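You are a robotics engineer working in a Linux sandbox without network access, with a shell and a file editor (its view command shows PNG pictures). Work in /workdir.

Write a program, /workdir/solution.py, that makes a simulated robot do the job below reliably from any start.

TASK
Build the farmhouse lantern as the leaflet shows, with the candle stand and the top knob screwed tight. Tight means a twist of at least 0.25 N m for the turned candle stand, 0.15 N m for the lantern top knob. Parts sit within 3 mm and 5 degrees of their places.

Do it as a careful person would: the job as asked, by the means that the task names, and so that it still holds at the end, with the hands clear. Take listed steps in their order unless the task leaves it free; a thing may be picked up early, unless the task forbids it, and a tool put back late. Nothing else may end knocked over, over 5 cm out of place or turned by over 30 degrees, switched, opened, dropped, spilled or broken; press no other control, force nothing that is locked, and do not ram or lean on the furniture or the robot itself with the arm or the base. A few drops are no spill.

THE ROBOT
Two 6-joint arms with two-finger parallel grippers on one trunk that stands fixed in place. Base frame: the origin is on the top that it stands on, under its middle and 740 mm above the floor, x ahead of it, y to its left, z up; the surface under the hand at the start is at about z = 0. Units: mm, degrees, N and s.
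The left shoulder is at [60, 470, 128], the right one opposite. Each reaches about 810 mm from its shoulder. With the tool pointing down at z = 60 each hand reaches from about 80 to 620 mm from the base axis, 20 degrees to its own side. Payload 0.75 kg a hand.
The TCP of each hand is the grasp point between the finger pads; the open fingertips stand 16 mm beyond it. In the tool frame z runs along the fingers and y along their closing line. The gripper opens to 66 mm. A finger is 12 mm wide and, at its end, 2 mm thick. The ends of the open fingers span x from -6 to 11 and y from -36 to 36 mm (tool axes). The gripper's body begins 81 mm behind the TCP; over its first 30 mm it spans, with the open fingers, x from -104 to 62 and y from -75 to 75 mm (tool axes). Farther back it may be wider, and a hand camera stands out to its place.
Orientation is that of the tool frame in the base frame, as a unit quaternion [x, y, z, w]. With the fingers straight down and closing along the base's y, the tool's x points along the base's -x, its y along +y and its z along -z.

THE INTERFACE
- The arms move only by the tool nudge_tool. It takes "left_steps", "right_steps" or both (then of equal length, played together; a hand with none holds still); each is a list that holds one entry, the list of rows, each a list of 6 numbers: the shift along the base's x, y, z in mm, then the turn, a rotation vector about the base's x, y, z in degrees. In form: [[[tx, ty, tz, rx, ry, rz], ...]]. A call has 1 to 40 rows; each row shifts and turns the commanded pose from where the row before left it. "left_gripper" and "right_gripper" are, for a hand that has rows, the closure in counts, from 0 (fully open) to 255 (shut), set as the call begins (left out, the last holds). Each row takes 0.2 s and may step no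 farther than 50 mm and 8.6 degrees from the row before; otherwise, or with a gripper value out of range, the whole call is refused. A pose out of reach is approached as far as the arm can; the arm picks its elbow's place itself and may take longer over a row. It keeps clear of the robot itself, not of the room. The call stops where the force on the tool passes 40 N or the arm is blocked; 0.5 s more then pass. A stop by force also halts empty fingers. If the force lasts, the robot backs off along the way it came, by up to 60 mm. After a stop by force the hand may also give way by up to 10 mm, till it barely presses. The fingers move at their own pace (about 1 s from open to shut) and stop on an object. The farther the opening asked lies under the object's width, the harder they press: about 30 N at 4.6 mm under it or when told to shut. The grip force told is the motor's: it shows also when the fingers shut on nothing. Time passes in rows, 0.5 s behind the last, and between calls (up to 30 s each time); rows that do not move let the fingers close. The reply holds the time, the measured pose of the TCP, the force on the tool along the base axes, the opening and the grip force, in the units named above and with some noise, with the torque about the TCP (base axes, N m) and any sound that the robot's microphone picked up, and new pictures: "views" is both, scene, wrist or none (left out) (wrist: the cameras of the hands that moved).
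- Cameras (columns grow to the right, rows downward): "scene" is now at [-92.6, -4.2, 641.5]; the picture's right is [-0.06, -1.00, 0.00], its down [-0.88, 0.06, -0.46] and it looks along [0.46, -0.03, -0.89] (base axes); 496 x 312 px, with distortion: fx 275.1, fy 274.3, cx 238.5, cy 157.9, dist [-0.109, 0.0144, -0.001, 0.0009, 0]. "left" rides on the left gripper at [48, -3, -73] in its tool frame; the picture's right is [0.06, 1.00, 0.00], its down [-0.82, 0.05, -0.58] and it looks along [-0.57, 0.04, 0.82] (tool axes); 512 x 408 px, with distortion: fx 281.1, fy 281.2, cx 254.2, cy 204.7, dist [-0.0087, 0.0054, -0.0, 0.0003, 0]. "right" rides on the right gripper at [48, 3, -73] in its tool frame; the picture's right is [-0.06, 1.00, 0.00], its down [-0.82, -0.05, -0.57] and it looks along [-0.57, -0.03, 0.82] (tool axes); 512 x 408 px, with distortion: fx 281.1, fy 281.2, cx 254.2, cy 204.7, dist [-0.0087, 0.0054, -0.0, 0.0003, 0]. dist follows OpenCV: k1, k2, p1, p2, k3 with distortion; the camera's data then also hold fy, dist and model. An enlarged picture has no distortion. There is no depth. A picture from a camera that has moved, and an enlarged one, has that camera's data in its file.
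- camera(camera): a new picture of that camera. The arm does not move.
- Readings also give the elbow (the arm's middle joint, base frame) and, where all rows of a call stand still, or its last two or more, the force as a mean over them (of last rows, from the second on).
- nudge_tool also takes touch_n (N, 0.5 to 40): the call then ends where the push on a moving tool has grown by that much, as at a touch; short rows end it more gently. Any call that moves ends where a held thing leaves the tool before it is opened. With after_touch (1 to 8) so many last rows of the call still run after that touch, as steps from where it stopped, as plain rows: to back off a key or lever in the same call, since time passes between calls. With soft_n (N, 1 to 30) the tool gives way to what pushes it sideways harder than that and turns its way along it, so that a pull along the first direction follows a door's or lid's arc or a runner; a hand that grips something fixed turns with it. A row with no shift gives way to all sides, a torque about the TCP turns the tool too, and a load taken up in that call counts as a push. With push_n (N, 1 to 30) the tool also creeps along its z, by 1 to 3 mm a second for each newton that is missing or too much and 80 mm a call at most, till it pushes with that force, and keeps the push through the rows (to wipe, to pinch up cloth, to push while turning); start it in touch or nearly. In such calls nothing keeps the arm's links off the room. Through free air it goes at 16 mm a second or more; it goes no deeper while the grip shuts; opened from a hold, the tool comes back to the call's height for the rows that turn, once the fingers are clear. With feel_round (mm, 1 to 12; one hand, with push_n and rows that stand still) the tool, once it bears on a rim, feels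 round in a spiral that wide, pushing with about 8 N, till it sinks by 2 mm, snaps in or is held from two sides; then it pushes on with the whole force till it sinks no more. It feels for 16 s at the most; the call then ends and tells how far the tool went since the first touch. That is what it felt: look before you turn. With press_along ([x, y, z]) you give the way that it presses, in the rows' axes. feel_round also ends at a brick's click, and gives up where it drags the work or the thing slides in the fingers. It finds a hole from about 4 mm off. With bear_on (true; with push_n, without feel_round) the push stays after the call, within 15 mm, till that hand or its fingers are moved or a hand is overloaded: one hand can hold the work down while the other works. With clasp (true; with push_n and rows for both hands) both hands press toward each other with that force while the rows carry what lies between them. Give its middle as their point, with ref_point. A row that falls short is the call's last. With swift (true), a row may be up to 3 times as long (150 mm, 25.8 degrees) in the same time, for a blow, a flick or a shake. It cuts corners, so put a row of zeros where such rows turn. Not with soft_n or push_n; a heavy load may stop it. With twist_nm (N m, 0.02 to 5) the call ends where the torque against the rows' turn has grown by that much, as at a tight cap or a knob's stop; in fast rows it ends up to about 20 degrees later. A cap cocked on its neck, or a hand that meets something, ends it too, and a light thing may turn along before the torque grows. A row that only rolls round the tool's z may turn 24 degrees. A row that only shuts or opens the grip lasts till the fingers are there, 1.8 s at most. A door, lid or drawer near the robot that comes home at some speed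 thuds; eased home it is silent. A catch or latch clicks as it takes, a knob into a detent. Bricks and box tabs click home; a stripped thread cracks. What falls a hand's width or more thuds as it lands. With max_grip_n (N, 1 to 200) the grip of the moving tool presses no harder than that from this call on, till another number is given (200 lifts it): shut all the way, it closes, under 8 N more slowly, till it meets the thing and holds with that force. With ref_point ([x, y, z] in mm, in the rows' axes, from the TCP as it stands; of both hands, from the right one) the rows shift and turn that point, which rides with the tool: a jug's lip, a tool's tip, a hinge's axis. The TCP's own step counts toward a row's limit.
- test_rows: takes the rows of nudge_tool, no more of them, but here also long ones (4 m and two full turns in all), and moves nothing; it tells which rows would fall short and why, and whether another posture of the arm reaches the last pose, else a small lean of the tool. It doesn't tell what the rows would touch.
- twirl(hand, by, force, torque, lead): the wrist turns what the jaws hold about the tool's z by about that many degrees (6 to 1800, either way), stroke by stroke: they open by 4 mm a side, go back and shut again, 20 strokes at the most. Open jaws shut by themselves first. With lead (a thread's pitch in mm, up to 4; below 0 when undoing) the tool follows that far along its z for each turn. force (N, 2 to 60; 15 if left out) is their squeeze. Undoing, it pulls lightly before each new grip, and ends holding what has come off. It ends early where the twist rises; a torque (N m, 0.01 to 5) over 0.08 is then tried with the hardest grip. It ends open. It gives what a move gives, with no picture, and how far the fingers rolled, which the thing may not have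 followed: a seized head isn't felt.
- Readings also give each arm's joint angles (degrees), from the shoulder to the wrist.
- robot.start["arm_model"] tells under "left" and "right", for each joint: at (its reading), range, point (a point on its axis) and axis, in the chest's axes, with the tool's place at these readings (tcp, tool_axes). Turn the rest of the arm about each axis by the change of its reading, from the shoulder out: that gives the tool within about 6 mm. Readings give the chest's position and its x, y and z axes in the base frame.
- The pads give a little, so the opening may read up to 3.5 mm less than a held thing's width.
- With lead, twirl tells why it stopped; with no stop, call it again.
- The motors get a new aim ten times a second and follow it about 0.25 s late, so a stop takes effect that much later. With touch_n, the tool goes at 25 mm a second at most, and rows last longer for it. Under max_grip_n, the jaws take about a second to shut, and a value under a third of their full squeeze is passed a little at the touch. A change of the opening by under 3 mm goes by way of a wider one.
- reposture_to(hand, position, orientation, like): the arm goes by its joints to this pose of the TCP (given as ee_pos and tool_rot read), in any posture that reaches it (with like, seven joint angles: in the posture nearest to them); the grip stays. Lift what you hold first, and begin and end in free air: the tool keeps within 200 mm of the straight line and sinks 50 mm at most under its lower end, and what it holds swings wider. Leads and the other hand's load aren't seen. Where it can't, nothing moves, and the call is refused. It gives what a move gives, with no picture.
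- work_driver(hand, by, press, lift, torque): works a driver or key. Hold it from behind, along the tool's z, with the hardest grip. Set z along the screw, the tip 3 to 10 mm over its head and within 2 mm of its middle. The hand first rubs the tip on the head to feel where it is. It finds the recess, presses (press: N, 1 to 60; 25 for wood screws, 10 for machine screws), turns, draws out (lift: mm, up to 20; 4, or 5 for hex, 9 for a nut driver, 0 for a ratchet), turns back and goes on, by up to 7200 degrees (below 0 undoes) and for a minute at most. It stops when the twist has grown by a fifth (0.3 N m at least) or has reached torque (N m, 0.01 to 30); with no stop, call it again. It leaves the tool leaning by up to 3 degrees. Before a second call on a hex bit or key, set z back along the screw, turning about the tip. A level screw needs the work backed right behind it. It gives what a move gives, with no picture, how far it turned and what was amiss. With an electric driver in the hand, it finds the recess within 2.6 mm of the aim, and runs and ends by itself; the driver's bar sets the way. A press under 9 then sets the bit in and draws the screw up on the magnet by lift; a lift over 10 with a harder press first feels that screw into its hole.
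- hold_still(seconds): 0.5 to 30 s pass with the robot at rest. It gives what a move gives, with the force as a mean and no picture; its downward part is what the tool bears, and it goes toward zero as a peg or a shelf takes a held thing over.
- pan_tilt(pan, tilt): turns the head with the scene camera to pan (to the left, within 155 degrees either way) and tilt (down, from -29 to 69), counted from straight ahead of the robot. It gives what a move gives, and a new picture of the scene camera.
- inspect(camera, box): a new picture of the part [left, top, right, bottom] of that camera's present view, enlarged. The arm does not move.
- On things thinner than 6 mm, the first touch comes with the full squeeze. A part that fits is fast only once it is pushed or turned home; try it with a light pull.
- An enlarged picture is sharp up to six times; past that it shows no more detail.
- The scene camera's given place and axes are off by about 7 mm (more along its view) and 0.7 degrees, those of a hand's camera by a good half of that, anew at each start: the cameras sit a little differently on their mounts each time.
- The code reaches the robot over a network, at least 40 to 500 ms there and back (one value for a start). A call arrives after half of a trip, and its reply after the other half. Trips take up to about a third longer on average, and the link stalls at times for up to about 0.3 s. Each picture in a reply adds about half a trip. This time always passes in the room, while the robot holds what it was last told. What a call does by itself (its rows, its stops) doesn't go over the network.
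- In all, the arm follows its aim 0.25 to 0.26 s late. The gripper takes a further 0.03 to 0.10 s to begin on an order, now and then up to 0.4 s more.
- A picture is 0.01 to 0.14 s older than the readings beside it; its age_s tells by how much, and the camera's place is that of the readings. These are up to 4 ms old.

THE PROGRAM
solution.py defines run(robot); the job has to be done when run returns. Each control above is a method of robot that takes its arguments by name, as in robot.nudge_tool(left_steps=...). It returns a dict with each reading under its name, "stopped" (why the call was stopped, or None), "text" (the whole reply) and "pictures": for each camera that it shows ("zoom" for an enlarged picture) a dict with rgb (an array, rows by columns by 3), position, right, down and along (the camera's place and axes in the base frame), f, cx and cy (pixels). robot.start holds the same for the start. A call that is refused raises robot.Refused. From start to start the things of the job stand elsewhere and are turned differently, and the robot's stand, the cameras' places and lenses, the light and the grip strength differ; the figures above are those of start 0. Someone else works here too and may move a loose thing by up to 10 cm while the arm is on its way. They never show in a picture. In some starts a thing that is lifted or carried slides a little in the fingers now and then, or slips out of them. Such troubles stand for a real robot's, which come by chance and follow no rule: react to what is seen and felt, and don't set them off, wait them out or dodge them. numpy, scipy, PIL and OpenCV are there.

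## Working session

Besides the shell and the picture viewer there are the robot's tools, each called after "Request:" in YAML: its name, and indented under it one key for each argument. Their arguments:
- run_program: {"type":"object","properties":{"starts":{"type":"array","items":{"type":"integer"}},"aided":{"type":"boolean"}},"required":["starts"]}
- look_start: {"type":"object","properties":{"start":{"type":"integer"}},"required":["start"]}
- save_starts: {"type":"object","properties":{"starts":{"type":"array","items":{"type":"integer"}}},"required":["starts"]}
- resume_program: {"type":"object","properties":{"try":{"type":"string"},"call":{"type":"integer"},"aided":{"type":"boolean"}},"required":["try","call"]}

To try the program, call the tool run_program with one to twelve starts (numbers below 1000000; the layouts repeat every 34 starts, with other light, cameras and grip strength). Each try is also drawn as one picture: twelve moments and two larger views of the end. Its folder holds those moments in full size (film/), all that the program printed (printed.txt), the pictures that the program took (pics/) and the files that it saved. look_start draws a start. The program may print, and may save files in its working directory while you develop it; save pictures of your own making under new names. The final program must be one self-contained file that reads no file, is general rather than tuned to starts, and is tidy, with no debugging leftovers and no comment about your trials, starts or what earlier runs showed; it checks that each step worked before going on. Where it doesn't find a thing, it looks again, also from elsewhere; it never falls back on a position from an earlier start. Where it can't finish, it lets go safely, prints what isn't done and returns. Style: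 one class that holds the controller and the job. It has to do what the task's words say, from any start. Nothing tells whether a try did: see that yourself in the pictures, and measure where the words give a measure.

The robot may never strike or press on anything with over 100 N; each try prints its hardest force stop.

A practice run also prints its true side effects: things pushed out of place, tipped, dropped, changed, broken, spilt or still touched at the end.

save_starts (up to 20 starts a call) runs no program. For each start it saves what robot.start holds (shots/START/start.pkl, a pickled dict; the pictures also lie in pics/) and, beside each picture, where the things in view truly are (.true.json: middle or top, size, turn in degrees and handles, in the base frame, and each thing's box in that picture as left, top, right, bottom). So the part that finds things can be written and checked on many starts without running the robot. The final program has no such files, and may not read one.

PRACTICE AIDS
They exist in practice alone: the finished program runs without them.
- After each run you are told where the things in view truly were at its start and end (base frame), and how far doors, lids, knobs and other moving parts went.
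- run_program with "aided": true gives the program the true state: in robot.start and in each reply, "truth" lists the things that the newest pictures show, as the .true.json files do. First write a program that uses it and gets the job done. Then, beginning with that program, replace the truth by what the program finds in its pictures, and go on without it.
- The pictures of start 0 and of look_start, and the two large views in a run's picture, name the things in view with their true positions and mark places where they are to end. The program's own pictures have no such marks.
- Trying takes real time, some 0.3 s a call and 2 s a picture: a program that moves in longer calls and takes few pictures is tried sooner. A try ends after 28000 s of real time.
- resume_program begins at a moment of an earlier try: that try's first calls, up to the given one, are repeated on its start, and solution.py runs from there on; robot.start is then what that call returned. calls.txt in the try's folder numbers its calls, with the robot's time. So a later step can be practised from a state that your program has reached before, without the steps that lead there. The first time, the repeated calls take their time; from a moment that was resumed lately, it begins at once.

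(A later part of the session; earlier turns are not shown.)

```bash
cd /workdir; sed -n 14,64p runs/032_start24/trace.txt | cut -c1-200 | grep -nE 'vot' ; sed -n 138,240p runs/032_start24/trace.txt | cut -c1-230
```

```text
 157   339s work_on stand ->  [44 calls 20.2s] 
 157   339s ==== CHECKPOINT stand real 614s cpu 79s
 157   339s best_stroke stand 372 -> (left,[ 0. -0. 57.],330) [0 calls 0.4s] 
 158   348s travel right [-20.3 -36.4 102.5   3.6 104.5 -19.1] ->  [1 calls 0.0s] [-21.  -36.3  98.6   4.7 106.4 -19.4]
 160   357s travel left [ -49.1   26.4   72.2    0.3   82.1 -165.6] 66 ->  [3 calls 0.1s] [ -49.2   27.7   71.5    0.4   83.4 -165.7]
 161   357s sight_part left stand 5 -> . [1 calls 0.4s] moved [ 1.8  0.5  0.  -0.  -0.1  0. ] l:sta 0.92/350 like 0.46
 162   359s settle left [377.2 112.6  95. ] 1.50 ->  [1 calls 0.0s] [-0.3 -0.1 -1.6  0.2  0.2 -0. ]
 163   362s grip left 0 ->  [1 calls 0.0s] (56.5, 32.9)
 165   372s swing left [ 1.   0.  55.3] 318 11.00 -> (None,318.00) [2 calls 0.1s] [-49.5  28.2  76.2   1.6  77.3 151.1] [377.2 113.   89.6] F [ 4.4 -5.6  6.6] T [16.  3.  8.]
 166   374s grip left 66 ->  [1 calls 0.0s] (66.0, 0.0)
 168   376s look_at_floor -> 2.40 [1 calls 0.1s] [376.4 113. ] 85.2 s:flo 0.83/360 s:sta 0.77/316
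 168   376s stroke stand 372 -> (317.90,False) [11 calls 1.2s] wound 0  floor 
 168   376s best_stroke stand 372 -> (left,[-0. -0. 57.],330) [0 calls 0.5s] 
 170   390s travel left [ -49.1   25.9   73.2    0.3   81.6 -165.4] 66 ->  [2 calls 0.1s] [ -48.4   26.6   71.9   -1.1   82.4 -164.3]
 171   390s sight_part left stand 5 -> . [1 calls 0.4s] moved [-0.1 -0.8  0.3  0.  -0.1 -0. ] l:sta 0.93/349 like 0.47
 173   394s settle left [377.2 112.8  94.2] 1.50 ->  [2 calls 0.0s] [-0.2 -0.8  0.3 -0.1 -0.3 -0. ]
 174   397s grip left 0 ->  [1 calls 0.0s] (56.8, 32.6)
 176   408s swing left [-0.7  0.  56.6] 318 11.00 -> (None,318.00) [2 calls 0.1s] [-49.5  28.3  75.9   1.7  77.3 151.6] [378.2 112.6  89.5] F [ 3.  -3.7  5.6] T [  1. -24.   4.]
 177   409s grip left 66 ->  [1 calls 0.0s] (66.0, 0.0)
 179   411s look_at_floor -> 0.11 [1 calls 0.2s] [376.3 113.1] 85.1 s:flo 0.84/360 s:sta 0.79/319
 179   411s stroke stand 372 -> (317.91,False) [11 calls 1.3s] wound 318  floor 
 179   411s best_stroke stand 372 -> (left,[-0. -0. 57.],330) [0 calls 0.6s] 
 181   425s travel left [ -49.1   25.9   73.4    0.3   81.4 -165.3] 66 ->  [2 calls 0.1s] [ -48.9   26.4   73.    -1.    81.9 -164.9]
 182   425s sight_part left stand 5 -> . [1 calls 0.3s] moved [ 0.2 -0.6  0.1  0.  -0.1  0. ] l:sta 0.92/349 like 0.47
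 184   429s settle left [377.  113.1  92.8] 1.50 ->  [2 calls 0.0s] [-0.3  0.4 -0.9  0.3  0.1  0. ]
 185   432s grip left 0 ->  [1 calls 0.0s] (55.8, 32.6)
 187   443s swing left [ 0.3  0.  56.2] 318 11.00 -> (None,318.00) [2 calls 0.1s] [-49.   27.8  76.6   1.4  77.8 151.8] [377.3 117.8  90.3] F [ 0.4  1.4 14.8] T [ 8. 20.  3.]
 188   444s grip left 66 ->  [1 calls 0.0s] (65.6, 0.1)
 190   446s look_at_floor -> 4.83 [1 calls 0.2s] [376.6 117.9] 79.7 s:flo 0.78/362 s:sta 0.80/327
 190   446s stroke stand 372 -> (312.60,False) [11 calls 1.4s] wound 636  floor 
 190   446s best_stroke stand 372 -> (left,[-0. -0. 57.],320) [0 calls 0.7s] 
 192   460s travel left [ -48.7   25.3   74.7    0.3   80.8 -159.5] 66 ->  [2 calls 0.1s] [ -48.    25.6   73.7   -0.9   81.9 -158.5]
 193   460s sight_part left stand 5 -> . [1 calls 0.4s] moved [ 0.  -0.5  0.3  0.2 -0.1 -0. ] l:sta 0.93/349 like 0.47
 195   465s settle left [377.2 117.7  91.8] 1.50 ->  [2 calls 0.0s] [-1.2 -0.2  0.3 -0.1  0.1  0.1]
 196   467s grip left 0 ->  [1 calls 0.0s] (56.6, 32.5)
 198   478s swing left [ 0.5 -0.  57.4] 308 11.00 -> (None,308.00) [2 calls 0.1s] [-49.1  27.4  77.7   1.6  76.6 147.9] [376.5 118.2  88.2] F [ 2.8 -2.8 10.5] T [44. -8.  3.]
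 199   479s grip left 66 ->  [1 calls 0.0s] (66.2, 0.1)
 201   481s look_at_floor -> 0.74 [1 calls 0.2s] [376.1 118.4] 79.1 s:flo 0.85/354 s:sta 0.81/296
 201   481s stroke stand 372 -> (307.40,False) [11 calls 1.5s] wound 948  floor 
 201   481s best_stroke stand 372 -> (left,[-0. -0. 57.],320) [0 calls 0.5s] 
 203   495s travel left [ -48.7   25.2   75.1    0.3   80.5 -158.9] 66 ->  [2 calls 0.1s] [ -48.1   26.1   73.4   -1.    81.8 -157.9]
 204   495s sight_part left stand 5 -> . [1 calls 0.3s] moved [-0.1 -0.3  0.3  0.2 -0.1 -0. ] l:sta 0.94/349 like 0.45
 206   499s settle left [376.4 118.1  90.7] 1.50 ->  [2 calls 0.0s] [-0.4  0.4 -0.6  0.2 -0.1 -0. ]
 207   502s grip left 0 ->  [1 calls 0.0s] (56.7, 32.6)
 208   508s    !! nudge_tool stopped in row 30 (left hand): the torque grew by the amount asked
 208   508s swing left [ 0.9  0.  56.5] 308 11.00 -> (stopped in row 30 (left hand):,198.71) [1 calls 0.1s] [-49.   29.2  74.9   1.   80.   37.5] [376.4 117.2  86.9] F [ 1.  -2.3  0.2] T [ -4. -21. -19.]
 209   513s swing left [ 0.9  0.  56.5] 20 11.00 -> (None,16.00) [1 calls 0.0s] [-49.   28.9  75.9   1.5  79.2  52.6] [376.4 119.3  85.2] F [ 2.9 -1.4 11. ] T [  7. -16.  39.]
 210   514s grip left 66 ->  [1 calls 0.0s] (66.0, 0.0)
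 212   516s look_at_floor -> 0.40 [1 calls 0.1s] [376.  118.8] 79.8 s:flo 0.91/391 s:sta 0.74/203
 212   516s stroke stand 372 -> (199.38,True) [11 calls 1.2s] wound 1256  floor 
 212   516s best_stroke stand 90 -> (left,[-0.  0. 57.],90) [0 calls 0.5s] 
 213   524s travel left [-48.7  25.2  75.1   0.3  80.6 -89.5] 66 ->  [1 calls 0.0s] [-49.   27.   72.5   1.1  84.4 -89.6]
 214   524s sight_part left stand 5 -> . [1 calls 0.2s] moved [-0.2 -0.4  0.4 -0.1 -0.1 -0. ] l:sta 0.91/350 like 0.47
 215   526s settle left [376.2 118.4  90.1] 1.50 ->  [1 calls 0.0s] [-0.2 -0.1  1.  -0.  -0.2  0.2]
 216   528s grip left 0 ->  [1 calls 0.0s] (56.8, 32.8)
 217   531s    !! nudge_tool stopped in row 6 (left hand): the torque grew by the amount asked
 217   531s swing left [-0.3  0.  58. ] 78 11.00 -> (stopped in row 6 (left hand): ,9.75) [1 calls 0.0s] [-48.6  26.5  79.1  -0.1  75.1 -82.3] [375.7 118.2  88.2] F [ 1.2 -2.1  2.3] T [31. 25.  2.]
 218   536s swing left [-0.3  0.  58. ] 20 11.00 -> (None,16.00) [1 calls 0.0s] [-48.8  26.6  79.   -1.   75.9 -65.2] [370.2 116.6  88. ] F [-0.8 -2.9 15.8] T [83. 37. 40.]
 219   537s grip left 66 ->  [1 calls 0.0s] (66.0, 0.1)
 221   539s look_at_floor -> 0.31 [1 calls 0.2s] [376.3 118.9] 79.8 s:flo 0.86/378 s:sta 0.79/332
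 221   539s stroke stand 90 -> (9.76,True) [9 calls 1.0s] wound 1455  floor 
 224   539s observe left stand (1,1,2,2,2,1) ->  [3 calls 1.3s] agree 0.85 clar 0.29 bias [-0.3 -0.7 -0.1 -0.3 -0.3 -0. ] body [ 0.8  0.4  0.7 -0.5  0.1  0. ]
             l:flo 0.98/52 l:flo 0.85/156 s:flo 0.88/223 l:dis 0.80/88 l:dis 0.71/137 s:dis 0.83/178 l:sta 0.94/351 l:sta 0.79/351 s:sta 0.82/324
             
 224   539s shows left stand -> True [3 calls 1.3s] 
 224   539s screw stand ->  [67 calls 8.9s] 
 224   539s work_on stand ->  [67 calls 8.9s] 
 224   539s ==== CHECKPOINT stand real 855s cpu 88s
 225   539s look_at_floor -> 1.51 [1 calls 0.1s] [376.3 118.9] 79.8 s:flo 0.84/378 s:sta 0.80/327
 225   539s best_carry votive (votive) -> (0.08,left,[-1.   1.7 41.4],votive) [0 calls 0.4s] 
 227   549s travel left [-54.6  30.2  75.6  -3.5  45.5   6.3] 52 ->  [2 calls 0.2s] [-53.9  30.6  74.9  -6.2  47.    8.5]
 228   549s lose votive ->  [0 calls 0.0s] 
 228   549s sight_part left votive 20 MISHAP the votive is not where it was l:vot 0.41/182
 228   549s pick left votive [-1.   1.7 41.4] MISHAP the votive is not where it was 
 228   549s work_on votive MISHAP the votive is not where it was 
 229   556s travel left [ 20.3 -36.4 102.5  -3.6 104.5  19.1] ->  [1 calls 0.0s] [ 19.5 -36.1 100.   -3.9 105.5  18.4]
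 229   556s clear_hands ->  [1 calls 0.0s] 
 230   556s look_at_floor -> 0.17 [1 calls 0.1s] [376.5 118.9] 79.8 s:flo 0.77/422 s:sta 0.84/364
 231   556s glimpse stand (0.70,0.70,1,0.70,0.70,0.70) -> (0.34,364,[ 0.2 -0.2 32.6]) [1 calls 0.3s] 
 231   556s review ->  [2 calls 0.5s] 
 231   556s search_seats votive ->  [0 calls 0.0s] 
 243   556s search . votive -> (0.01,votive) [0 calls 6.1s] [123.9 198.6  28.5] lean 0 | 
 243   556s resurvey ->  [12 calls 7.3s] rib[384. 328.  12.]/90 rib[375. 375.  12.]/90 rib[383. 422.  12.]/90 rib[375. 470.  12.]/90 roof[ 118. -130.    9.]/0 bloc[ 351. -169.   13.]/0 chim[ 467. -307.   35.]/0 ring[198.  17.   7.
 244   572s travel right [ 65.8  23.8  62.  -20.5 101.8  -2.5] 66 ->  [1 calls 0.1s] [ 65.7  24.6  62.6 -20.2 101.6  -2.7]
 245   572s search . votive -> (0.07,votive) [0 calls 2.5s] [ 324.8 -106.2   16.7] lean 90 | 
 246   579s travel right [-20.3 -36.4 102.5   3.6 104.5 -19.1] ->  [1 calls 0.0s] [-20.1 -36.6 100.8   3.6 105.1 -18.4]
 248   587s travel left [-43.7  11.   81.   10.8  67.9  72.7] 66 ->  [3 calls 0.1s] [-43.6  11.9  81.2  10.4  68.1  72.8]
 249   587s search . votive -> (0.21,votive) [0 calls 3.5s] [531.8 -95.5  16.7] lean 90 | 
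 250   596s travel left [ 20.3 -36.4 102.5  -3.6 104.5  19.1] ->  [1 calls 0.0s] [ 18.  -36.3 100.5  -1.8 105.7  17.1]
 251   602s travel right [ 44.6  26.9  77.1 -11.5  63.7  40.9] 66 ->  [2 calls 0.1s] [ 44.6  27.9  77.4 -11.5  63.9  41.2]
 253   606s travel right [18.5 39.8 61.1 44.5 83.4 35.2] 66 ->  [1 calls 0.0s] [18.8 39.7 61.  43.6 82.8 36.8]
 255   614s travel right [  23.8   25.7   83.6   29.9   49.3 -132.2] 66 ->  [1 calls 0.0s] [  23.9   27.5   80.3   27.6   53.7 -130.7]
 256   614s scrutinise votive -> True [7 calls 2.2s] [533.1 -78.8  15.5] lean 89 head 92 (w8.2 l89 a0.94 k0.31) (w6.1 l91 a0.77 k0.22) (w5.8 l90 a0.81 k0.26) (w5.6 l91 a0.72 k0.21)| 
 256   614s scout ->  [13 calls 8.5s] rib[384. 328.  12.]/90 rib[375. 375.  12.]/90 rib[383. 422.  12.]/90 rib[375. 470.  12.]/90 roof[ 118. -130.    9.]/0 bloc[ 351. -169.   13.]/0 chim[ 467. -307.   35.]/0 ring[198.  17.   7.]/0
 256   614s recover ->  [28 calls 16.3s] 
 257   614s look_at_floor -> 0.05 [1 calls 0.1s] [376.4 119. ] 79.8 s:flo 0.77/422 s:sta 0.82/364
 257   614s best_carry votive (votive) -> (inf,None,None,None) [0 calls 0.0s] 
 257   614s best_relay votive -> (inf,None,None,None) [0 calls 0.1s] 
 257   614s lose votive ->  [0 calls 0.0s] 
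 257   614s work_on votive MISHAP no hand can take the votive to its place 
 258   623s travel right [-20.3 -36.4 102.5   3.6 104.5 -19.1] ->  [1 calls 0.0s] [-16.6 -34.9  98.4   1.2 107.2 -16.6]
 258   623s clear_hands ->  [1 calls 0.0s] 
 259   623s look_at_floor -> 0.05 [1 calls 0.1s] [376.5 118.9] 79.8 s:flo 0.77/422 s:sta 0.82/364
```

View /workdir/runs/032_start24/film.png

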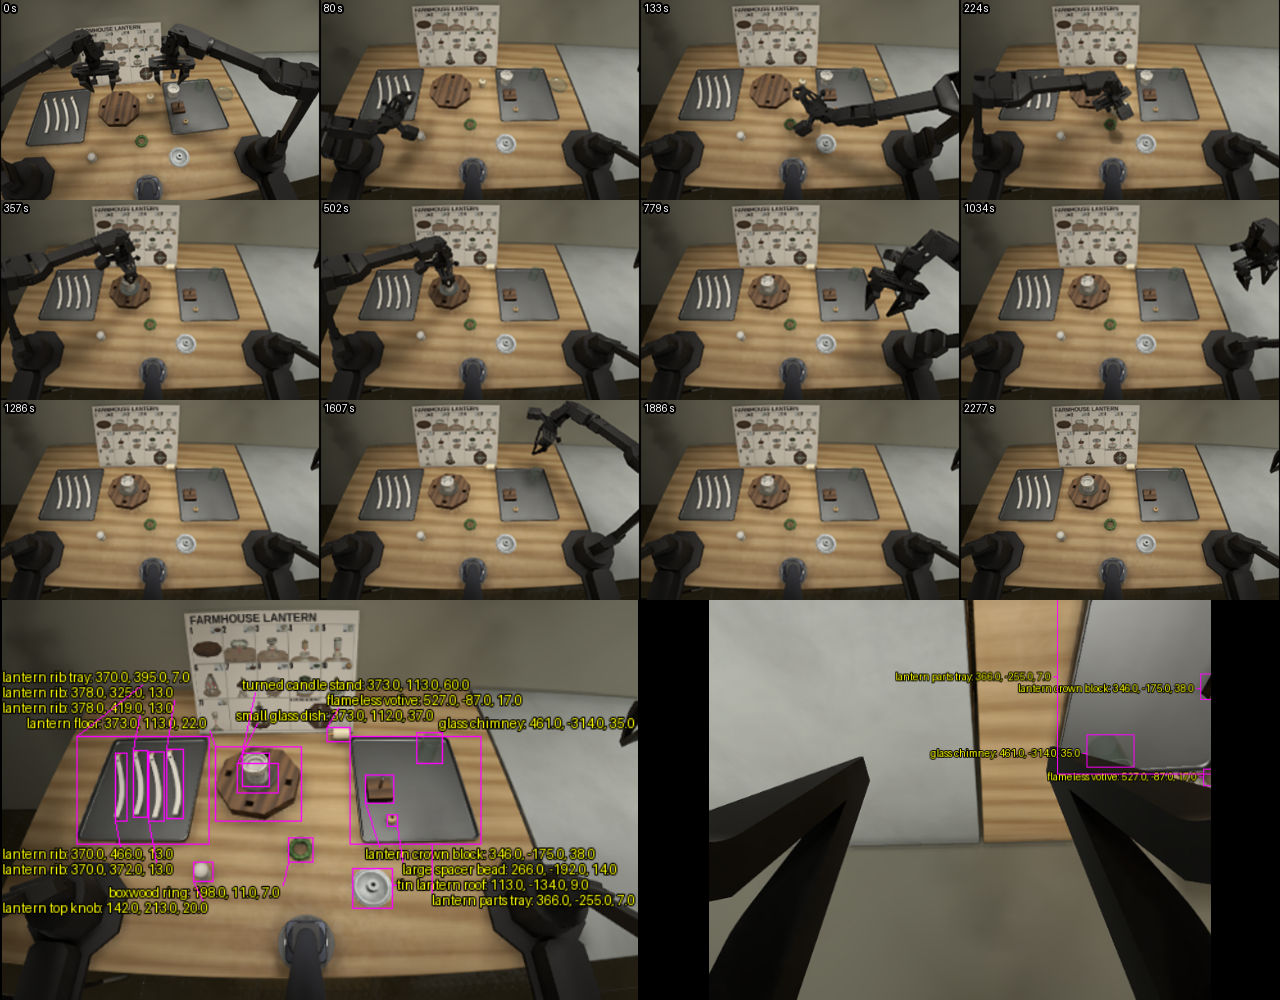

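```bash
cd /workdir; cat src/e_job.py
```

```text
# ---------------------------------------------------------------- the job

PAD = np.array([3.5, 0, 10.0])  # the place between the fingertips at which parts are held
TABLE, RIB_AREA = (0, 700, -660, 700), (180, 460, 100, 580)
LOOKOUTS = np.array([[x, y * side, 0.0] for side in (1, -1) for x, y in ((470, 60), (400, 400), (170, 180), (240, 560))])
FIXED = 0.01
ON_TABLE = [30, 30, FIXED, FIXED, FIXED, 10]
SCENE_SPREAD = [7, 7, 15, 0.7, 0.7, 0.7]
HAND_SPREAD = [2, 2, 2, 0.3, 0.3, 0.3]
LOCAL_SPREAD = [1, 1, 1, 0.1, 0.1, 0.1]  # of the scene camera, once it is measured, for a small part of its view
# log red / green, log green / blue and log brightness, less those of the lantern's floor; then how far they may be off
TINTS = {"votive": (-0.19, -0.12, 0.59, 0.09), "block": (-0.04, -0.03, -0.13, 0.12), "roof": (-0.28, -0.29, 0.49, 0.12),
         "ring": (-0.6, 0.34, -0.54, 0.16), "bead": (-0.1, 0.03, 0.38, 0.09), "stand": (-0.24, -0.24, 0.63, 0.1),
         "knob": (-0.24, -0.23, 0.6, 0.09), "rib": (-0.24, -0.24, 0.8, 0.15)}


# For each part: what its place is reckoned from and how high over that it sits; the height and the width at which it is
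# held; how high over its seat it enters its guide and passes over everything; how deep it is aimed to feel for its guide.
Part = collections.namedtuple("Part", "support seat grip width entry clear probe")
PARTS = {"dish": Part("floor", FLOOR_TOP, 11, 3, 14, 14, 12), "stand": Part("floor", FLOOR_TOP + 3.5, 47, 58, 10.5, 13, 8),
         "votive": Part("stand", 40, 31, 34, 14, 14, 12), "chimney": Part("stand", 47.3, 46, 49, 7, 50, 10),
         "rib": Part("floor", FLOOR_TOP - 23, None, 12.4, 23, 23, 12), "block": Part("floor", 193.3, 11, 58, 13, 13, 12),
         "roof": Part("block", 19, 12.5, 24, 49, 49, 10), "ring": Part("block", 22, 10, 55, 15, 46, 10),
         "bead": Part("block", 37, 9.5, 25, 31, 31, 7), "knob": Part("block", 57, 24, 31, 10.7, 11, 6)}
STEPS = ["dish", "stand", "votive", "chimney", "rib", "rib", "rib", "rib", "block", "roof", "ring", "bead", "knob"]
# For each part, the later one that keeps it from coming out again.
KEEPERS = {"dish": "stand", "stand": "votive", "votive": "chimney", "chimney": "block", "rib": "block", "block": "roof",
           "roof": "ring", "ring": "bead", "bead": "knob", "knob": None}
PLAIN = ["rib", "stand", "roof", "block"]  # the parts that show best
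SEARCH_ORDER = PLAIN + ["votive", "dish", "chimney", "ring", "knob", "bead"]
# The likeness in the scene camera's view that leaves no doubt of a part.
SURE = {name: 0.3 if name in PLAIN else 0.17 for name in PARTS}
# For the screwed parts: how high over its seat each rests at first, and the turn that takes it down; the twist that ends
# a stroke, and how hard to press down so that the lantern stays put.
Screw = collections.namedtuple("Screw", "height turn twist weight")
SCREWS = {"stand": Screw(5.5, 1500, 0.3, 11.0), "knob": Screw(7.5, 2150, 0.18, 4.0)}
# The angles from upright at which a part may come to lie after a fall.
FALLS = {"stand": (86,), "votive": (90,), "chimney": (90,), "bead": (90,), "knob": (88,), "block": (90, 117)}
REVERSIBLE = ("chimney", "ring", "bead")
HANDY = np.array([280.0, 90, 0])  # where the arms reach the lantern best
# How far a part may be off in the fingers: across its axis, along their closing line and along its axis.
IN_HAND = [3, 0.4, 3, 2, 5, FIXED]
FALLEN, ASKEW = [30, 30, 1, 2, 2, 10], [15, 15, 15, 12, 12, 12]
STEADY = [0.3, 0.3, 0.3, 2, 0.3, FIXED]
SLIPS = np.array([[0, 0, slide, 0, pivot, 0.0] for slide in range(-25, 26, 5) for pivot in range(-40, 41, 8)])
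WOBBLE = {"floor": [1, 1, FIXED, FIXED, FIXED, 0.5], "votive": [0.6, 0.6, 0.5, 0.3, 0.3, FIXED],
          "rib": [0.2, 0.2, 0.3, 1, 1, 1], "block": [2, 2, 0.7, 0.7, 0.7, 1.5], "ring": [1.2, 1.2, 0.5, 0.5, 0.5, FIXED]}
AWKWARD = 7  # a carry that costs more than this is weighed against one by way of another place
LEEWAY = 4  # how far a part may be left to drop where the fingers would touch first
STANDOFF = 70  # how far back along its fingers a hand waits and looks


@functools.lru_cache(maxsize=None)
def grasps(name, by_flanks=False):
    """The hand's poses on a part, in its frame: [like grasps, kinds], and what speaks against each kind."""
    if name == "rib":
        heights, tilts, sides = np.array(list(itertools.product((42, 50, 60, 72, 90, 110), range(40, 131, 10), (0, 1)))).T
        slopes = np.degrees(np.arctan(np.interp(heights, np.convolve(RIB_HEIGHTS, [0.5, 0.5], "valid"),
                                                np.diff(RIB_MIDDLES) / np.diff(RIB_HEIGHTS))))
        points = np.c_[np.interp(heights, RIB_HEIGHTS, RIB_MIDDLES), 0 * heights, heights]
        axes = rot_y(slopes) @ tool(90 * (not by_flanks) + 180 * sides, tilts)
        axes = np.concatenate([axes, axes @ rot_z(180)])
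        poses = backed(frame(np.tile(points, (2, 1)), axes) @ frame(-PAD), 2.5 * by_flanks)
        return poses[None], np.tile(((heights - (90 if by_flanks else 42)) / 25) ** 2, 2)
    tilts = np.arange(-30, 81, 10)
    poses = frame(PARTS[name].grip * UP, tool(0, tilts))
    drawbacks = ((tilts - 25) / 35) ** 2
    if name == "dish":
        poses = np.concatenate([frame([0, 44.5 * side, PARTS[name].grip], tool(0, tilts)) for side in (1, -1)])
        drawbacks = np.tile(drawbacks, 2)
    turns = turned(range(0, 360, 90 if name == "block" else 15))
    return turns[:, None] @ poses @ frame(-PAD), drawbacks


def turned(angles):
    return frame(rotation=rot_z(np.array(angles, float)))


def symmetries(name):
    return turned(range(0, 360, {"rib": 360, "block": 90}.get(name, 10)))


def laid(name, axes):
    """The poses in which a part with these axes touches the ground, with its middle over the origin."""
    shape = SHAPES[name]
    return frame(np.c_[-axes[:, :2] @ shape.middle, -(axes[:, 2] @ shape.corners.T).min(axis=1)], axes)


def rests(name):
    """The poses in which a part is laid out."""
    if name == "rib":
        return laid(name, attitudes(range(-12, 13, 2), [90], [-90]))
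    return laid(name, attitudes(np.arange(0, 90, 7.5) if name == "block" else [0], [0]))


def falls(name):
    """The poses in which a part may come to rest on level ground after a fall."""
    if name == "rib":
        lies = (90, -90), (90, 90), (73, 180), (110, 0)  # on either flank, as an arch and as a rocker
        return laid(name, np.concatenate([attitudes(range(0, 360, 4), [lean], [roll]) for lean, roll in lies]))
    return laid(name, attitudes(range(0, 360, 12), FALLS[name])) if name in FALLS else rests(name)


def tumbles(body):
    """The poses in which a fallen part may lie on other things, about where it seems to be."""
    if body.name == "rib":
        chord = rot_y(-16)
        headings = heading_of(body.pose[:3, :3] @ chord[:, 2]) + np.array([-7, 0, 7, 173, 180, 187])
        axes = attitudes(headings, [80, 90, 100], range(0, 360, 15)) @ chord.T
    else:
        axes = attitudes(range(0, 360, 20), range(12, 120, 17), range(0, 90, 30 if body.name == "block" else 90))
    return frame(body.middle, axes) @ frame(-body.shape.middle)


def on_edge(body):
    """Whether it is a rib that lies with its flanks upright."""
    return body.name == "rib" and abs(body.pose[2, 1]) < 0.6 and abs(body.pose[2, 2]) < 0.7


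def resting_height(name):
    return SCREWS[name].height if name in SCREWS else 0.0


def opening_for(body, spare):
    return min((16 if on_edge(body) else PARTS[body.name].width) + 2 * spare, 66)


def closure(opening):
    return int(np.clip(255 - opening * 255 / 66, 0, 255))


def swung(pose, axis, angles):
    """A pose, or a stack of them, turned by each of the angles about an upright axis through a point."""
    turns = frame(axis) @ turned(angles) @ frame(-axis)
    return turns.reshape((-1,) + (1,) * (pose.ndim - 2) + (4, 4)) @ pose


class Mishap(Exception):
    """A step did not go as planned."""


class LanternBuilder:
    """Holds the robot, all that is known of the things on the table, and the steps of the job."""

    def __init__(self, robot):
        self.robot = robot
        self.left, self.right = self.arms = [Arm(name, robot.start) for name in ("left", "right")]
        self.scene = self.scene_lens = self.floor = self.site = None
        self.fixtures, self.loose, self.built, self.tight = [], [], [], []
        self.casts = {}  # for each camera, the tint that the lantern's floor has in its pictures
        self.wound = collections.Counter()  # how far each screwed part has been turned
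        self.setbacks = []  # poses of a hand at which the present step went wrong
        self.hunches = []  # loose parts that need a closer look
        self.ghosts = []  # parts that were not there when a hand came for them
        self.lost = {}  # where the parts that have gone missing last were
        self.random = np.random.default_rng(0)

    @property
    def bodies(self):
        return self.fixtures + self.loose + self.built

    @property
    def screens(self):
        """All that may stand in the way of a camera."""
        return self.bodies + [link for arm in self.arms for link in (arm.hand, arm.forearm)]

    @property
    def trays(self):
        return [body for body in self.fixtures if body.name == "tray"]

    @property
    def ribs(self):
        return [body for body in self.built if body.name == "rib"]

    def part(self, name):
        """The part of that name in the lantern, if it is there."""
        return next((body for body in self.built if body.name == name), None)

    def nearest_arms(self, place):
        return sorted(self.arms, key=lambda arm: np.linalg.norm(arm.shoulder - place))

    # ------------------------------------------------------------ moving

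    def call(self, control, **arguments):
        try:
            reply = getattr(self.robot, control)(**arguments)
        except self.robot.Refused as refusal:
            raise Mishap(f"{control} was refused: {refusal}") from refusal
        if "left_ee_pos" in reply:
            for arm in self.arms:
                arm.read(reply)
                if arm.load and (arm.opening < PARTS[arm.load.name].width / 2 or "left the tool" in (reply["stopped"] or "")):
                    body, arm.load, arm.aim = arm.load, None, arm.joints
                    self.lose(body)
                    raise Mishap(f"the {body.name} slipped out of the fingers")
        return reply

    def drive(self, paths, opening=None, pressing=False, **options):
        """Plays a path of postures for each arm, and learns from where it ends, unless it is pressing on something."""
        rows = {arm: arm.rows(path) for arm, path in paths.items()}
        count = max(map(len, rows.values()))
        rows = np.array([np.vstack([own, np.zeros((count - len(own), 6))]) for own in rows.values()])
        shares = np.maximum(np.linalg.norm(rows[..., :3], axis=2) / 49, np.linalg.norm(rows[..., 3:], axis=2) / 8.5)
        shares = shares.max(axis=0).astype(int) + 1
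        rows = np.repeat(rows / shares[:, None], shares, axis=1)
        if opening is not None:
            options.update({f"{arm.name}_gripper": closure(opening) for arm in paths})
        for first in range(0, rows.shape[1], 40):
            steps = {f"{arm.name}_steps": [own[first:first + 40].tolist()] for arm, own in zip(paths, rows)}
            stopped = self.call("nudge_tool", **steps, **options)["stopped"]
            if stopped:
                break
        for arm, path in paths.items():
            trust = 1 if stopped else 0 if pressing else 1 if np.abs(path[-1] - arm.aim).max() > 4 else 0.55
            arm.aim = path[-1] + trust * (arm.joints - path[-1])
        return stopped

    def glide(self, arm, pose, speed=0.6, **options):
        """Moves the hand straight to a pose."""
        corners = arm.line(arm.pose_at(arm.aim), pose)
        if not np.isfinite(corners).all() or np.abs(np.diff(corners, axis=0)).max() > 45:
            raise Mishap(f"the {arm.name} hand cannot go straight there")
        return self.drive({arm: arm.paced(corners, speed)}, **options)

    def retreat(self, arm, shift):
        """Shifts the hand that far, or as much of the way as the arm can follow with its elbow still bent."""
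        start = arm.pose_at(arm.aim)
        for share in (1, 0.7, 0.4, 0.2):
            way = arm.line(start, shifted(start, share * shift))
            if arm.strain(way).max() <= arm.strain(arm.aim) + 8 and way[:, 2].min() > min(34, arm.aim[2] - 1):
                break
        self.glide(arm, shifted(start, share * shift))

    def settle(self, arm, pose, within, point=PAD):
        """Brings the hand to a pose in free air, and corrects till a point that rides on it is within (mm)."""
        for _ in range(4):
            if self.glide(arm, pose):
                raise Mishap(f"the {arm.name} hand met something")
            miss = np.linalg.norm((apply(arm.hand.pose, point) - apply(pose, point)) * [1, 1, 0.5])
            if miss < within:
                return
        if miss > within + 4:
            raise Mishap(f"the {arm.name} hand does not get there")

    def grip(self, arm, opening):
        """Sets the fingers and waits till they are there. As they open, the arm ceases to press."""
        rows = np.zeros((int(abs(arm.opening - opening) / 14) + 3, 6))
        if opening:
            rows[:2] = step_between(*arm.links(np.array([arm.aim, arm.joints]))[2]) / 2
            arm.aim = arm.joints
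        self.call("nudge_tool", **{f"{arm.name}_steps": [rows.tolist()], f"{arm.name}_gripper": closure(opening)})

    def all_gaps(self, arm, joints, opening, carrying=False, close=(), without=(), ground=TRAY_BED):
        """For each posture, the gaps between the arm and each body, and last that to the ground.

        Gaps to the close bodies, whose places are known well, count sixfold, and so does then that to the ground."""
        points, spare = arm.body_points(joints, opening, carrying)
        bodies = [body for body in self.bodies + [arm.zone] if body is not arm.load and body not in without]
        gaps = np.full((len(joints), len(bodies) + 1), float(SIGHT))
        gaps[:, -1] = np.minimum((points[..., 2] - ground - spare).min(axis=1) * (6 if close else 1), SIGHT)
        low, high = points.min(axis=1), points.max(axis=1)
        for body, column in zip(bodies, gaps.T):
            corners = apply(body.pose, body.shape.corners)
            start, end = corners.min(axis=0) - 2 * SIGHT, corners.max(axis=0) + 2 * SIGHT
            near = np.flatnonzero(((high > start) & (low < end)).all(axis=1) & (gaps[:, -1] > -SIGHT))
            posture, point = np.nonzero(((points[near] > start) & (points[near] < end)).all(axis=2))
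            if len(point):
                distances = body.shape.distance(apply(inverse(body.pose), points[near[posture], point]))
                np.minimum.at(column, near[posture], (distances - spare[point]) * (6 if body in close else 1))
        return gaps

    def gaps(self, arm, joints, opening, carrying=False, **room):
< truncated lines 274-416 >
... self.bodies if other not in low + self.trays]
        for pose in spot(rough or view, SHAPES[name], poses, area, spacing, 20 if name in ("knob", "bead") else 6):
            body = Node(name, pose, SHAPES[name])
            body.pivot, sight = body.shape.middle, view.camera.place - body.middle
            if not rough:
                body.pose = shifted(pose, sight * self.ground(body.middle) / sight[2])
            likeness = self.likeness(fit([(view, body)], {body: ON_TABLE}, widths=widths)[0])
            likeness /= 1 + sum(ghost.name == name and np.linalg.norm(ghost.middle - body.middle) < min(body.size, 25)
                                for ghost in self.ghosts)
            if not rough and name not in self.lost and self.crowded(body, self.trays):
                likeness *= 0.6
            if likeness > best[0] and (rough or not self.crowded(body, others)):
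                best = (likeness, body)
        return best

    def overview(self):
        """A fine and a rough view of the whole table from above."""
        tiles = self.tiles()
        return overhead(tiles, self.scene), overhead(tiles, self.scene, 260.0)

    def survey(self, pan, tilt):
        """Finds everything on the table, and with it the true place of the scene camera."""
        self.drive({arm: arm.paced([arm.aim, arm.home], 1.0) for arm in self.arms}, 66)
        self.loose, self.fixtures = [], [Node("pole", frame(), SHAPES["pole"])]
        self.fixtures += [Node("plinth", arm.zone.pose, SHAPES["plinth"]) for arm in self.arms]
        self.scene_lens = self.call("pan_tilt", pan=pan, tilt=tilt)["pictures"]["scene"]
        self.scene = Node("scene", camera_pose(self.scene_lens))
        view, rough = self.overview()
        pose = spot(rough, SHAPES["floor"], turned(range(0, 90, 5)), (60, 540, -240, 300), 160, 1)[0]
        self.floor = Node("floor", pose, SHAPES["floor"])
        free = {self.scene: SCENE_SPREAD, self.floor: ON_TABLE}
        if fit([(view, self.floor)], free, widths=(5, 2.5, 1.2, 0.6))[0].support < 0.6:
            raise Mishap("the lantern floor was not found")
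        self.built, self.site = [self.floor], self.floor.place
        self.casts["scene"] = view.tint(self.floor)
        rough.blank(self.bodies)
        for name, poses, area, spacing, least in (
                ("leaflet", turned(range(-12, 13, 4)), (480, 600, -200, 280), 30, 0.25),
                ("tray", turned(np.arange(-15, 16, 2.5)), (220, 460, 180, 500), 160, 0.2),
                ("tray", turned(np.arange(-15, 16, 2.5)), (220, 460, -480, -160), 160, 0.2)):
            likeness, body = self.find(name, view, poses, area, spacing, rough, (6, 3, 1.5))
            if likeness > least:
                self.fixtures.append(body)
        for names in (["rib"], SEARCH_ORDER):
            self.find_loose(view, names)
            known = [self.floor] + [body for body in self.loose if body.name in PLAIN and body not in self.hunches]
            free = {self.scene: SCENE_SPREAD, **dict.fromkeys(known, ON_TABLE)}
            fit([(view, body) for body in known], free, widths=(3, 2, 1.2, 0.6, 0.35))
            for tray in self.trays:
                fit([(view, tray)], {tray: ON_TABLE}, reach=14, widths=(2, 1.2))

    def missing(self, name):
        """How many parts of that name have no known place."""
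        return STEPS.count(name) - sum(body.name == name for body in self.bodies)

    def forget(self, body):
        for group in (self.loose, self.built):
            if body in group:
                group.remove(body)

    def lose(self, body):
        self.forget(body)
        self.lost[body.name] = body.middle

    def doubt(self, body):
        """Gives up a loose part's place, and will be slow to believe in it again."""
        self.lose(body)
        self.ghosts.append(body)

    def search(self, view, name):
        """The likeness and the likeliest place of a loose part. One that was lost may have fallen, most likely nearby."""
        poses = rests(name)
        best = self.find(name, view, poses, RIB_AREA if name == "rib" else TABLE, 70 if len(poses) == 1 else 140)
        if name in self.lost:
            x, y, _ = self.lost[name]
            for area in [(x - 210, x + 210, y - 210, y + 210)] + [TABLE] * (name in FALLS):
                if best[0] < 0.33:
                    likeness, body = self.find(name, view, falls(name), area, 140)
                    best = max(best, (0.85 * likeness, body), key=lambda item: item[0])
        return best

    def sift(self, view, sought=None):
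        """The view without the edges of the known things, but for those on which a part may lie."""
        spared = [sought, *self.trays] + [self.floor] * bool(self.lost)
        view.blank([body for body in self.screens if body not in spared])
        return view

    def find_loose(self, view, names):
        """Searches a view for those of the named parts whose places are not known."""
        self.sift(view)
        for name in names:
            for _ in range(self.missing(name)):
                likeness, body = self.search(view, name)
                if likeness > 0.08:
                    self.loose.append(body)
                    view.blank([body])
                    if likeness < SURE[name] or name in self.lost or view.camera.name != "scene":
                        self.hunches.append(body)

    def resurvey(self):
        """Looks whether the loose parts still are where they were, and searches for those that are not."""
        view = self.overview()[0]
        for body in list(self.loose):
            known = body.pose
            if len(Outline(view, body, self.screens).points) > 0.7 * len(Outline(view, body).points):
                outline = fit([(view, body)], {body: ON_TABLE}, reach=10, widths=(1.2, 0.6))[0]
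                if self.likeness(outline) < 0.6 * SURE[body.name] or np.linalg.norm(body.place - known[:3, 3]) > 6:
                    self.lose(body)
                body.pose = known
        self.find_loose(view, SEARCH_ORDER)

    def close_views(self, place, radius, count):
        """Yields views of what lies round a place, from the nearer of the hands that can look there."""
        for arm in self.nearest_arms(place):
            arm.bias = np.zeros(6)
            postures = self.viewpoints(arm, place, (45, 60, 75), (radius + 110, radius + 150))
            if len(postures):
                break
        for joints in varied(np.roll(postures, -self.random.integers(len(postures) // 3 + 1), axis=0), count):
            self.travel(arm, joints, 66)
            view = self.picture(arm.camera, place[None], 1.2 * radius)
            view.camera = Node(arm.name, arm.camera.pose)
            yield view

    def scrutinise(self, body):
        """Looks at a loose part from close by, finds how it lies, and tells whether it is there at all."""
        views = [self.sift(view, body) for view in self.close_views(body.middle, body.size + 20, 3)]
        if not views:
            return True
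        ground = body.middle * [1, 1, 0] + self.ground(body.middle) * UP
        kinds = [(shifted(rests(body.name), ground), ON_TABLE, 1.2)]
        if body.name in self.lost:
            kinds += [(shifted(falls(body.name), ground), FALLEN, 1.15), (tumbles(body), ASKEW, 1)]
        handy = 2 * UP + unit(self.nearest_arms(ground)[0].shoulder - ground)
        cameras, guesses, fits = {view.camera: view.camera.pose for view in views}, [], []
        for poses, spread, favour in kinds:
            poses = poses[poses[:, :3, 2] @ handy > 0] if body.name in REVERSIBLE else poses
            guesses += [(pose, spread, favour) for pose in promising(views, body, poses, self.bodies, 15, 5)]
        for guess, spread, favour in guesses:
            for node, pose in {**cameras, body: guess}.items():
                node.pose = pose
            free = {body: spread, **dict.fromkeys(cameras, LOCAL_SPREAD)}
            outlines = fit([(view, body) for view in views], free, self.bodies, reach=15)
            worth = favour * agreement(outlines) * sum(o.strength * np.sqrt(len(o.points)) for o in outlines)
            fits.append((worth, body.pose, agreement(outlines), np.mean([self.likeness(o) for o in outlines])))
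        _, body.pose, share, likeness = max(fits, key=lambda item: item[0])
        return likeness > (0.55 * SURE[body.name] if share > 0.6 else 0.3)

    def confirm(self):
        """Gives up those of the doubtful finds that a closer look does not bear out."""
        while self.hunches:
            body = self.hunches.pop(0)
            if body in self.loose and not self.scrutinise(body):
                self.forget(body)
                self.ghosts.append(body)

    def scout(self):
        """Makes sure of doubtful finds, and searches with the hands' cameras for the parts that are still missing."""
        self.confirm()
        for place in [*(place * [1, 1, 0] for name, place in self.lost.items() if self.missing(name)), *LOOKOUTS]:
            if any(map(self.missing, PARTS)):
                for view in self.close_views(place, 220, 1):
                    self.find_loose(view, SEARCH_ORDER)
                self.confirm()

    def measure_floor(self, view, reach):
        """Fits the floor, with all that stands on it, and tells how well that matches the view."""
        self.fit([(view, self.floor)], {self.floor: ON_TABLE}, reach=reach, widths=(2.5, 1.2))
        plain = [body for body in self.built if body.name in ("floor", "stand")]
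        outlines = self.fit([(view, body) for body in plain], {self.floor: ON_TABLE}, widths=(1.2, 0.6, 0.35))
        return max(agreement(outlines), outlines[0].support * min(1.0, len(outlines[0].points) / 120))

    def look_at_floor(self):
        """Measures the floor anew with the scene camera and tells how far it has moved.

        Where an arm hides it, it is taken to stand as it did."""
        before = self.floor.pose
        best = self.measure_floor(self.picture_of(self.scene, [self.floor]), 6), self.floor.pose
        if best[0] < 0.55:
            view, (x, y, _) = self.picture_of(self.scene, [self.floor], 110), before[:3, 3]
            poses = frame(rotation=rot_z(np.arange(-45, 45, 3.0)) @ before[:3, :3])
            self.floor.pose = spot(view, self.floor.shape, poses, (x - 120, x + 120, y - 120, y + 120), 60, 1)[0]
            self.fit([(view, self.floor)], {self.floor: ON_TABLE}, widths=(5, 2.5, 1.2))
            quality = self.measure_floor(self.picture_of(self.scene, [self.floor]), 6)
            if quality > best[0] + 0.1:
                best = quality, self.floor.pose
        self.floor.pose = best[1] if best[0] > 0.42 else before
        if best[0] <= 0.42 and not any(arm.away for arm in self.arms):
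            raise Mishap("the lantern floor is out of sight")
        return np.linalg.norm(self.floor.place - before[:3, 3])

    # ------------------------------------------------------------ calibrating

    def calibrate_cameras(self):
        """Finds where each hand's camera sits from the edges of the fingers in its pictures."""
        pairs = {arm: [] for arm in self.arms}
        for opening in (66, 20):
            self.drive({arm: [arm.aim] * 4 for arm in self.arms}, opening)
            for arm in self.arms:
                fingers = Node("fingers", np.eye(4), finger_edges(arm.opening), arm.hand)
                pairs[arm].append((self.picture(arm.camera, apply(arm.hand.pose, fingers.shape.lines[:, 1]), 30), fingers))
        for arm in self.arms:
            fit(pairs[arm], {arm.camera: [3, 3, 3, 0.3, 0.3, 0.3]}, reach=9)

    def viewpoints(self, arm, target, elevations, distances):
        """Free and easy postures in which the hand's camera looks at a point, the most ordinary first."""
        heading, elevation, roll, distance = np.array(list(itertools.product(
            heading_of(target - arm.shoulder) + np.arange(-60, 61, 30), elevations, (-100, -50, 0, 50, 100), distances))).T
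        axes = tool(heading, 90 - elevation, roll) @ rot_y(25)
        poses = frame(target - tool(heading, 90 - elevation)[..., 2] * distance[:, None] - axes @ arm.camera.local[:3, 3], axes)
        joints = arm.joints_for(poses)
        joints = joints[arm.strain(joints) < 2]
        if len(joints):
            joints = joints[self.gaps(arm, joints, 66) >= SIGHT - 1]
        return joints[np.abs(joints - joints.sum(axis=0) / max(len(joints), 1)).sum(axis=1).argsort()]

    def sight_floor(self, arm):
        """The hand's true pose, from a picture of the floor; None where that does not show it well."""
        view, reckoned = self.picture_of(arm.camera, [self.floor], 45), arm.hand.pose
        best = (0.6, None)
        for angle in (0, 4, -4, 8, -8):
            arm.hand.pose = frame(self.floor.place, rot_z(angle)) @ shifted(reckoned, -self.floor.place)
            free = {arm.hand: [10, 10, 10, 3, 3, 3]}
            self.fit([(view, self.floor)], free, reach=45, widths=(8, 5, 3))
            support = self.fit([(view, self.floor)], free, reach=8)[0].support
            if support > best[0]:
                best = (support, arm.hand.pose)
                self.casts[arm.name] = view.tint(self.floor)
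            if support > 0.72:
                break
        arm.hand.pose = reckoned
        return best[1]

    def solve_errors(self, sightings):
        """Fits the errors of both arms to pairs of readings and true poses."""
        def misses(values):
            terms = [((values.reshape(2, -1) - Arm.ERRORS) / Arm.ERROR_SPREAD).ravel(), (values[12:14] - values[27:29]) * 2]
            for arm, errors in zip(self.arms, values.reshape(2, -1)):
                arm.errors = errors.copy()
                for joints, true in sightings[arm]:
                    floor = frame(apply(inverse(true), self.floor.place))
                    terms.append(step_between(true @ floor, arm.pose_at(joints) @ floor) / [0.7, 0.7, 0.7, 0.25, 0.25, 0.25])
            return np.concatenate(terms)

        result = least_squares(misses, np.r_[self.left.errors, self.right.errors], loss="soft_l1", f_scale=2, diff_step=None)
        return misses(result.x)

    def calibrate_arms(self):
        """Learns how the hands' true poses differ from the readings."""
        sightings = {arm: [] for arm in self.arms}
        for arm in self.arms:
            for _ in range(3):
                sightings[arm] = []
                for joints in varied(self.viewpoints(arm, self.floor.place, (35, 50, 65, 80), (240, 310)), 7):
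                    self.travel(arm, joints, 66)
                    true = self.sight_floor(arm)
                    if true is not None:
                        sightings[arm].append((arm.joints, true))
                        self.solve_errors(sightings)
                self.travel(arm, arm.home)
                if self.look_at_floor() < 1.5 and len(sightings[arm]) >= 5:
                    break
            else:
                raise Mishap(f"the {arm.name} arm could not be calibrated")
        return sightings
```

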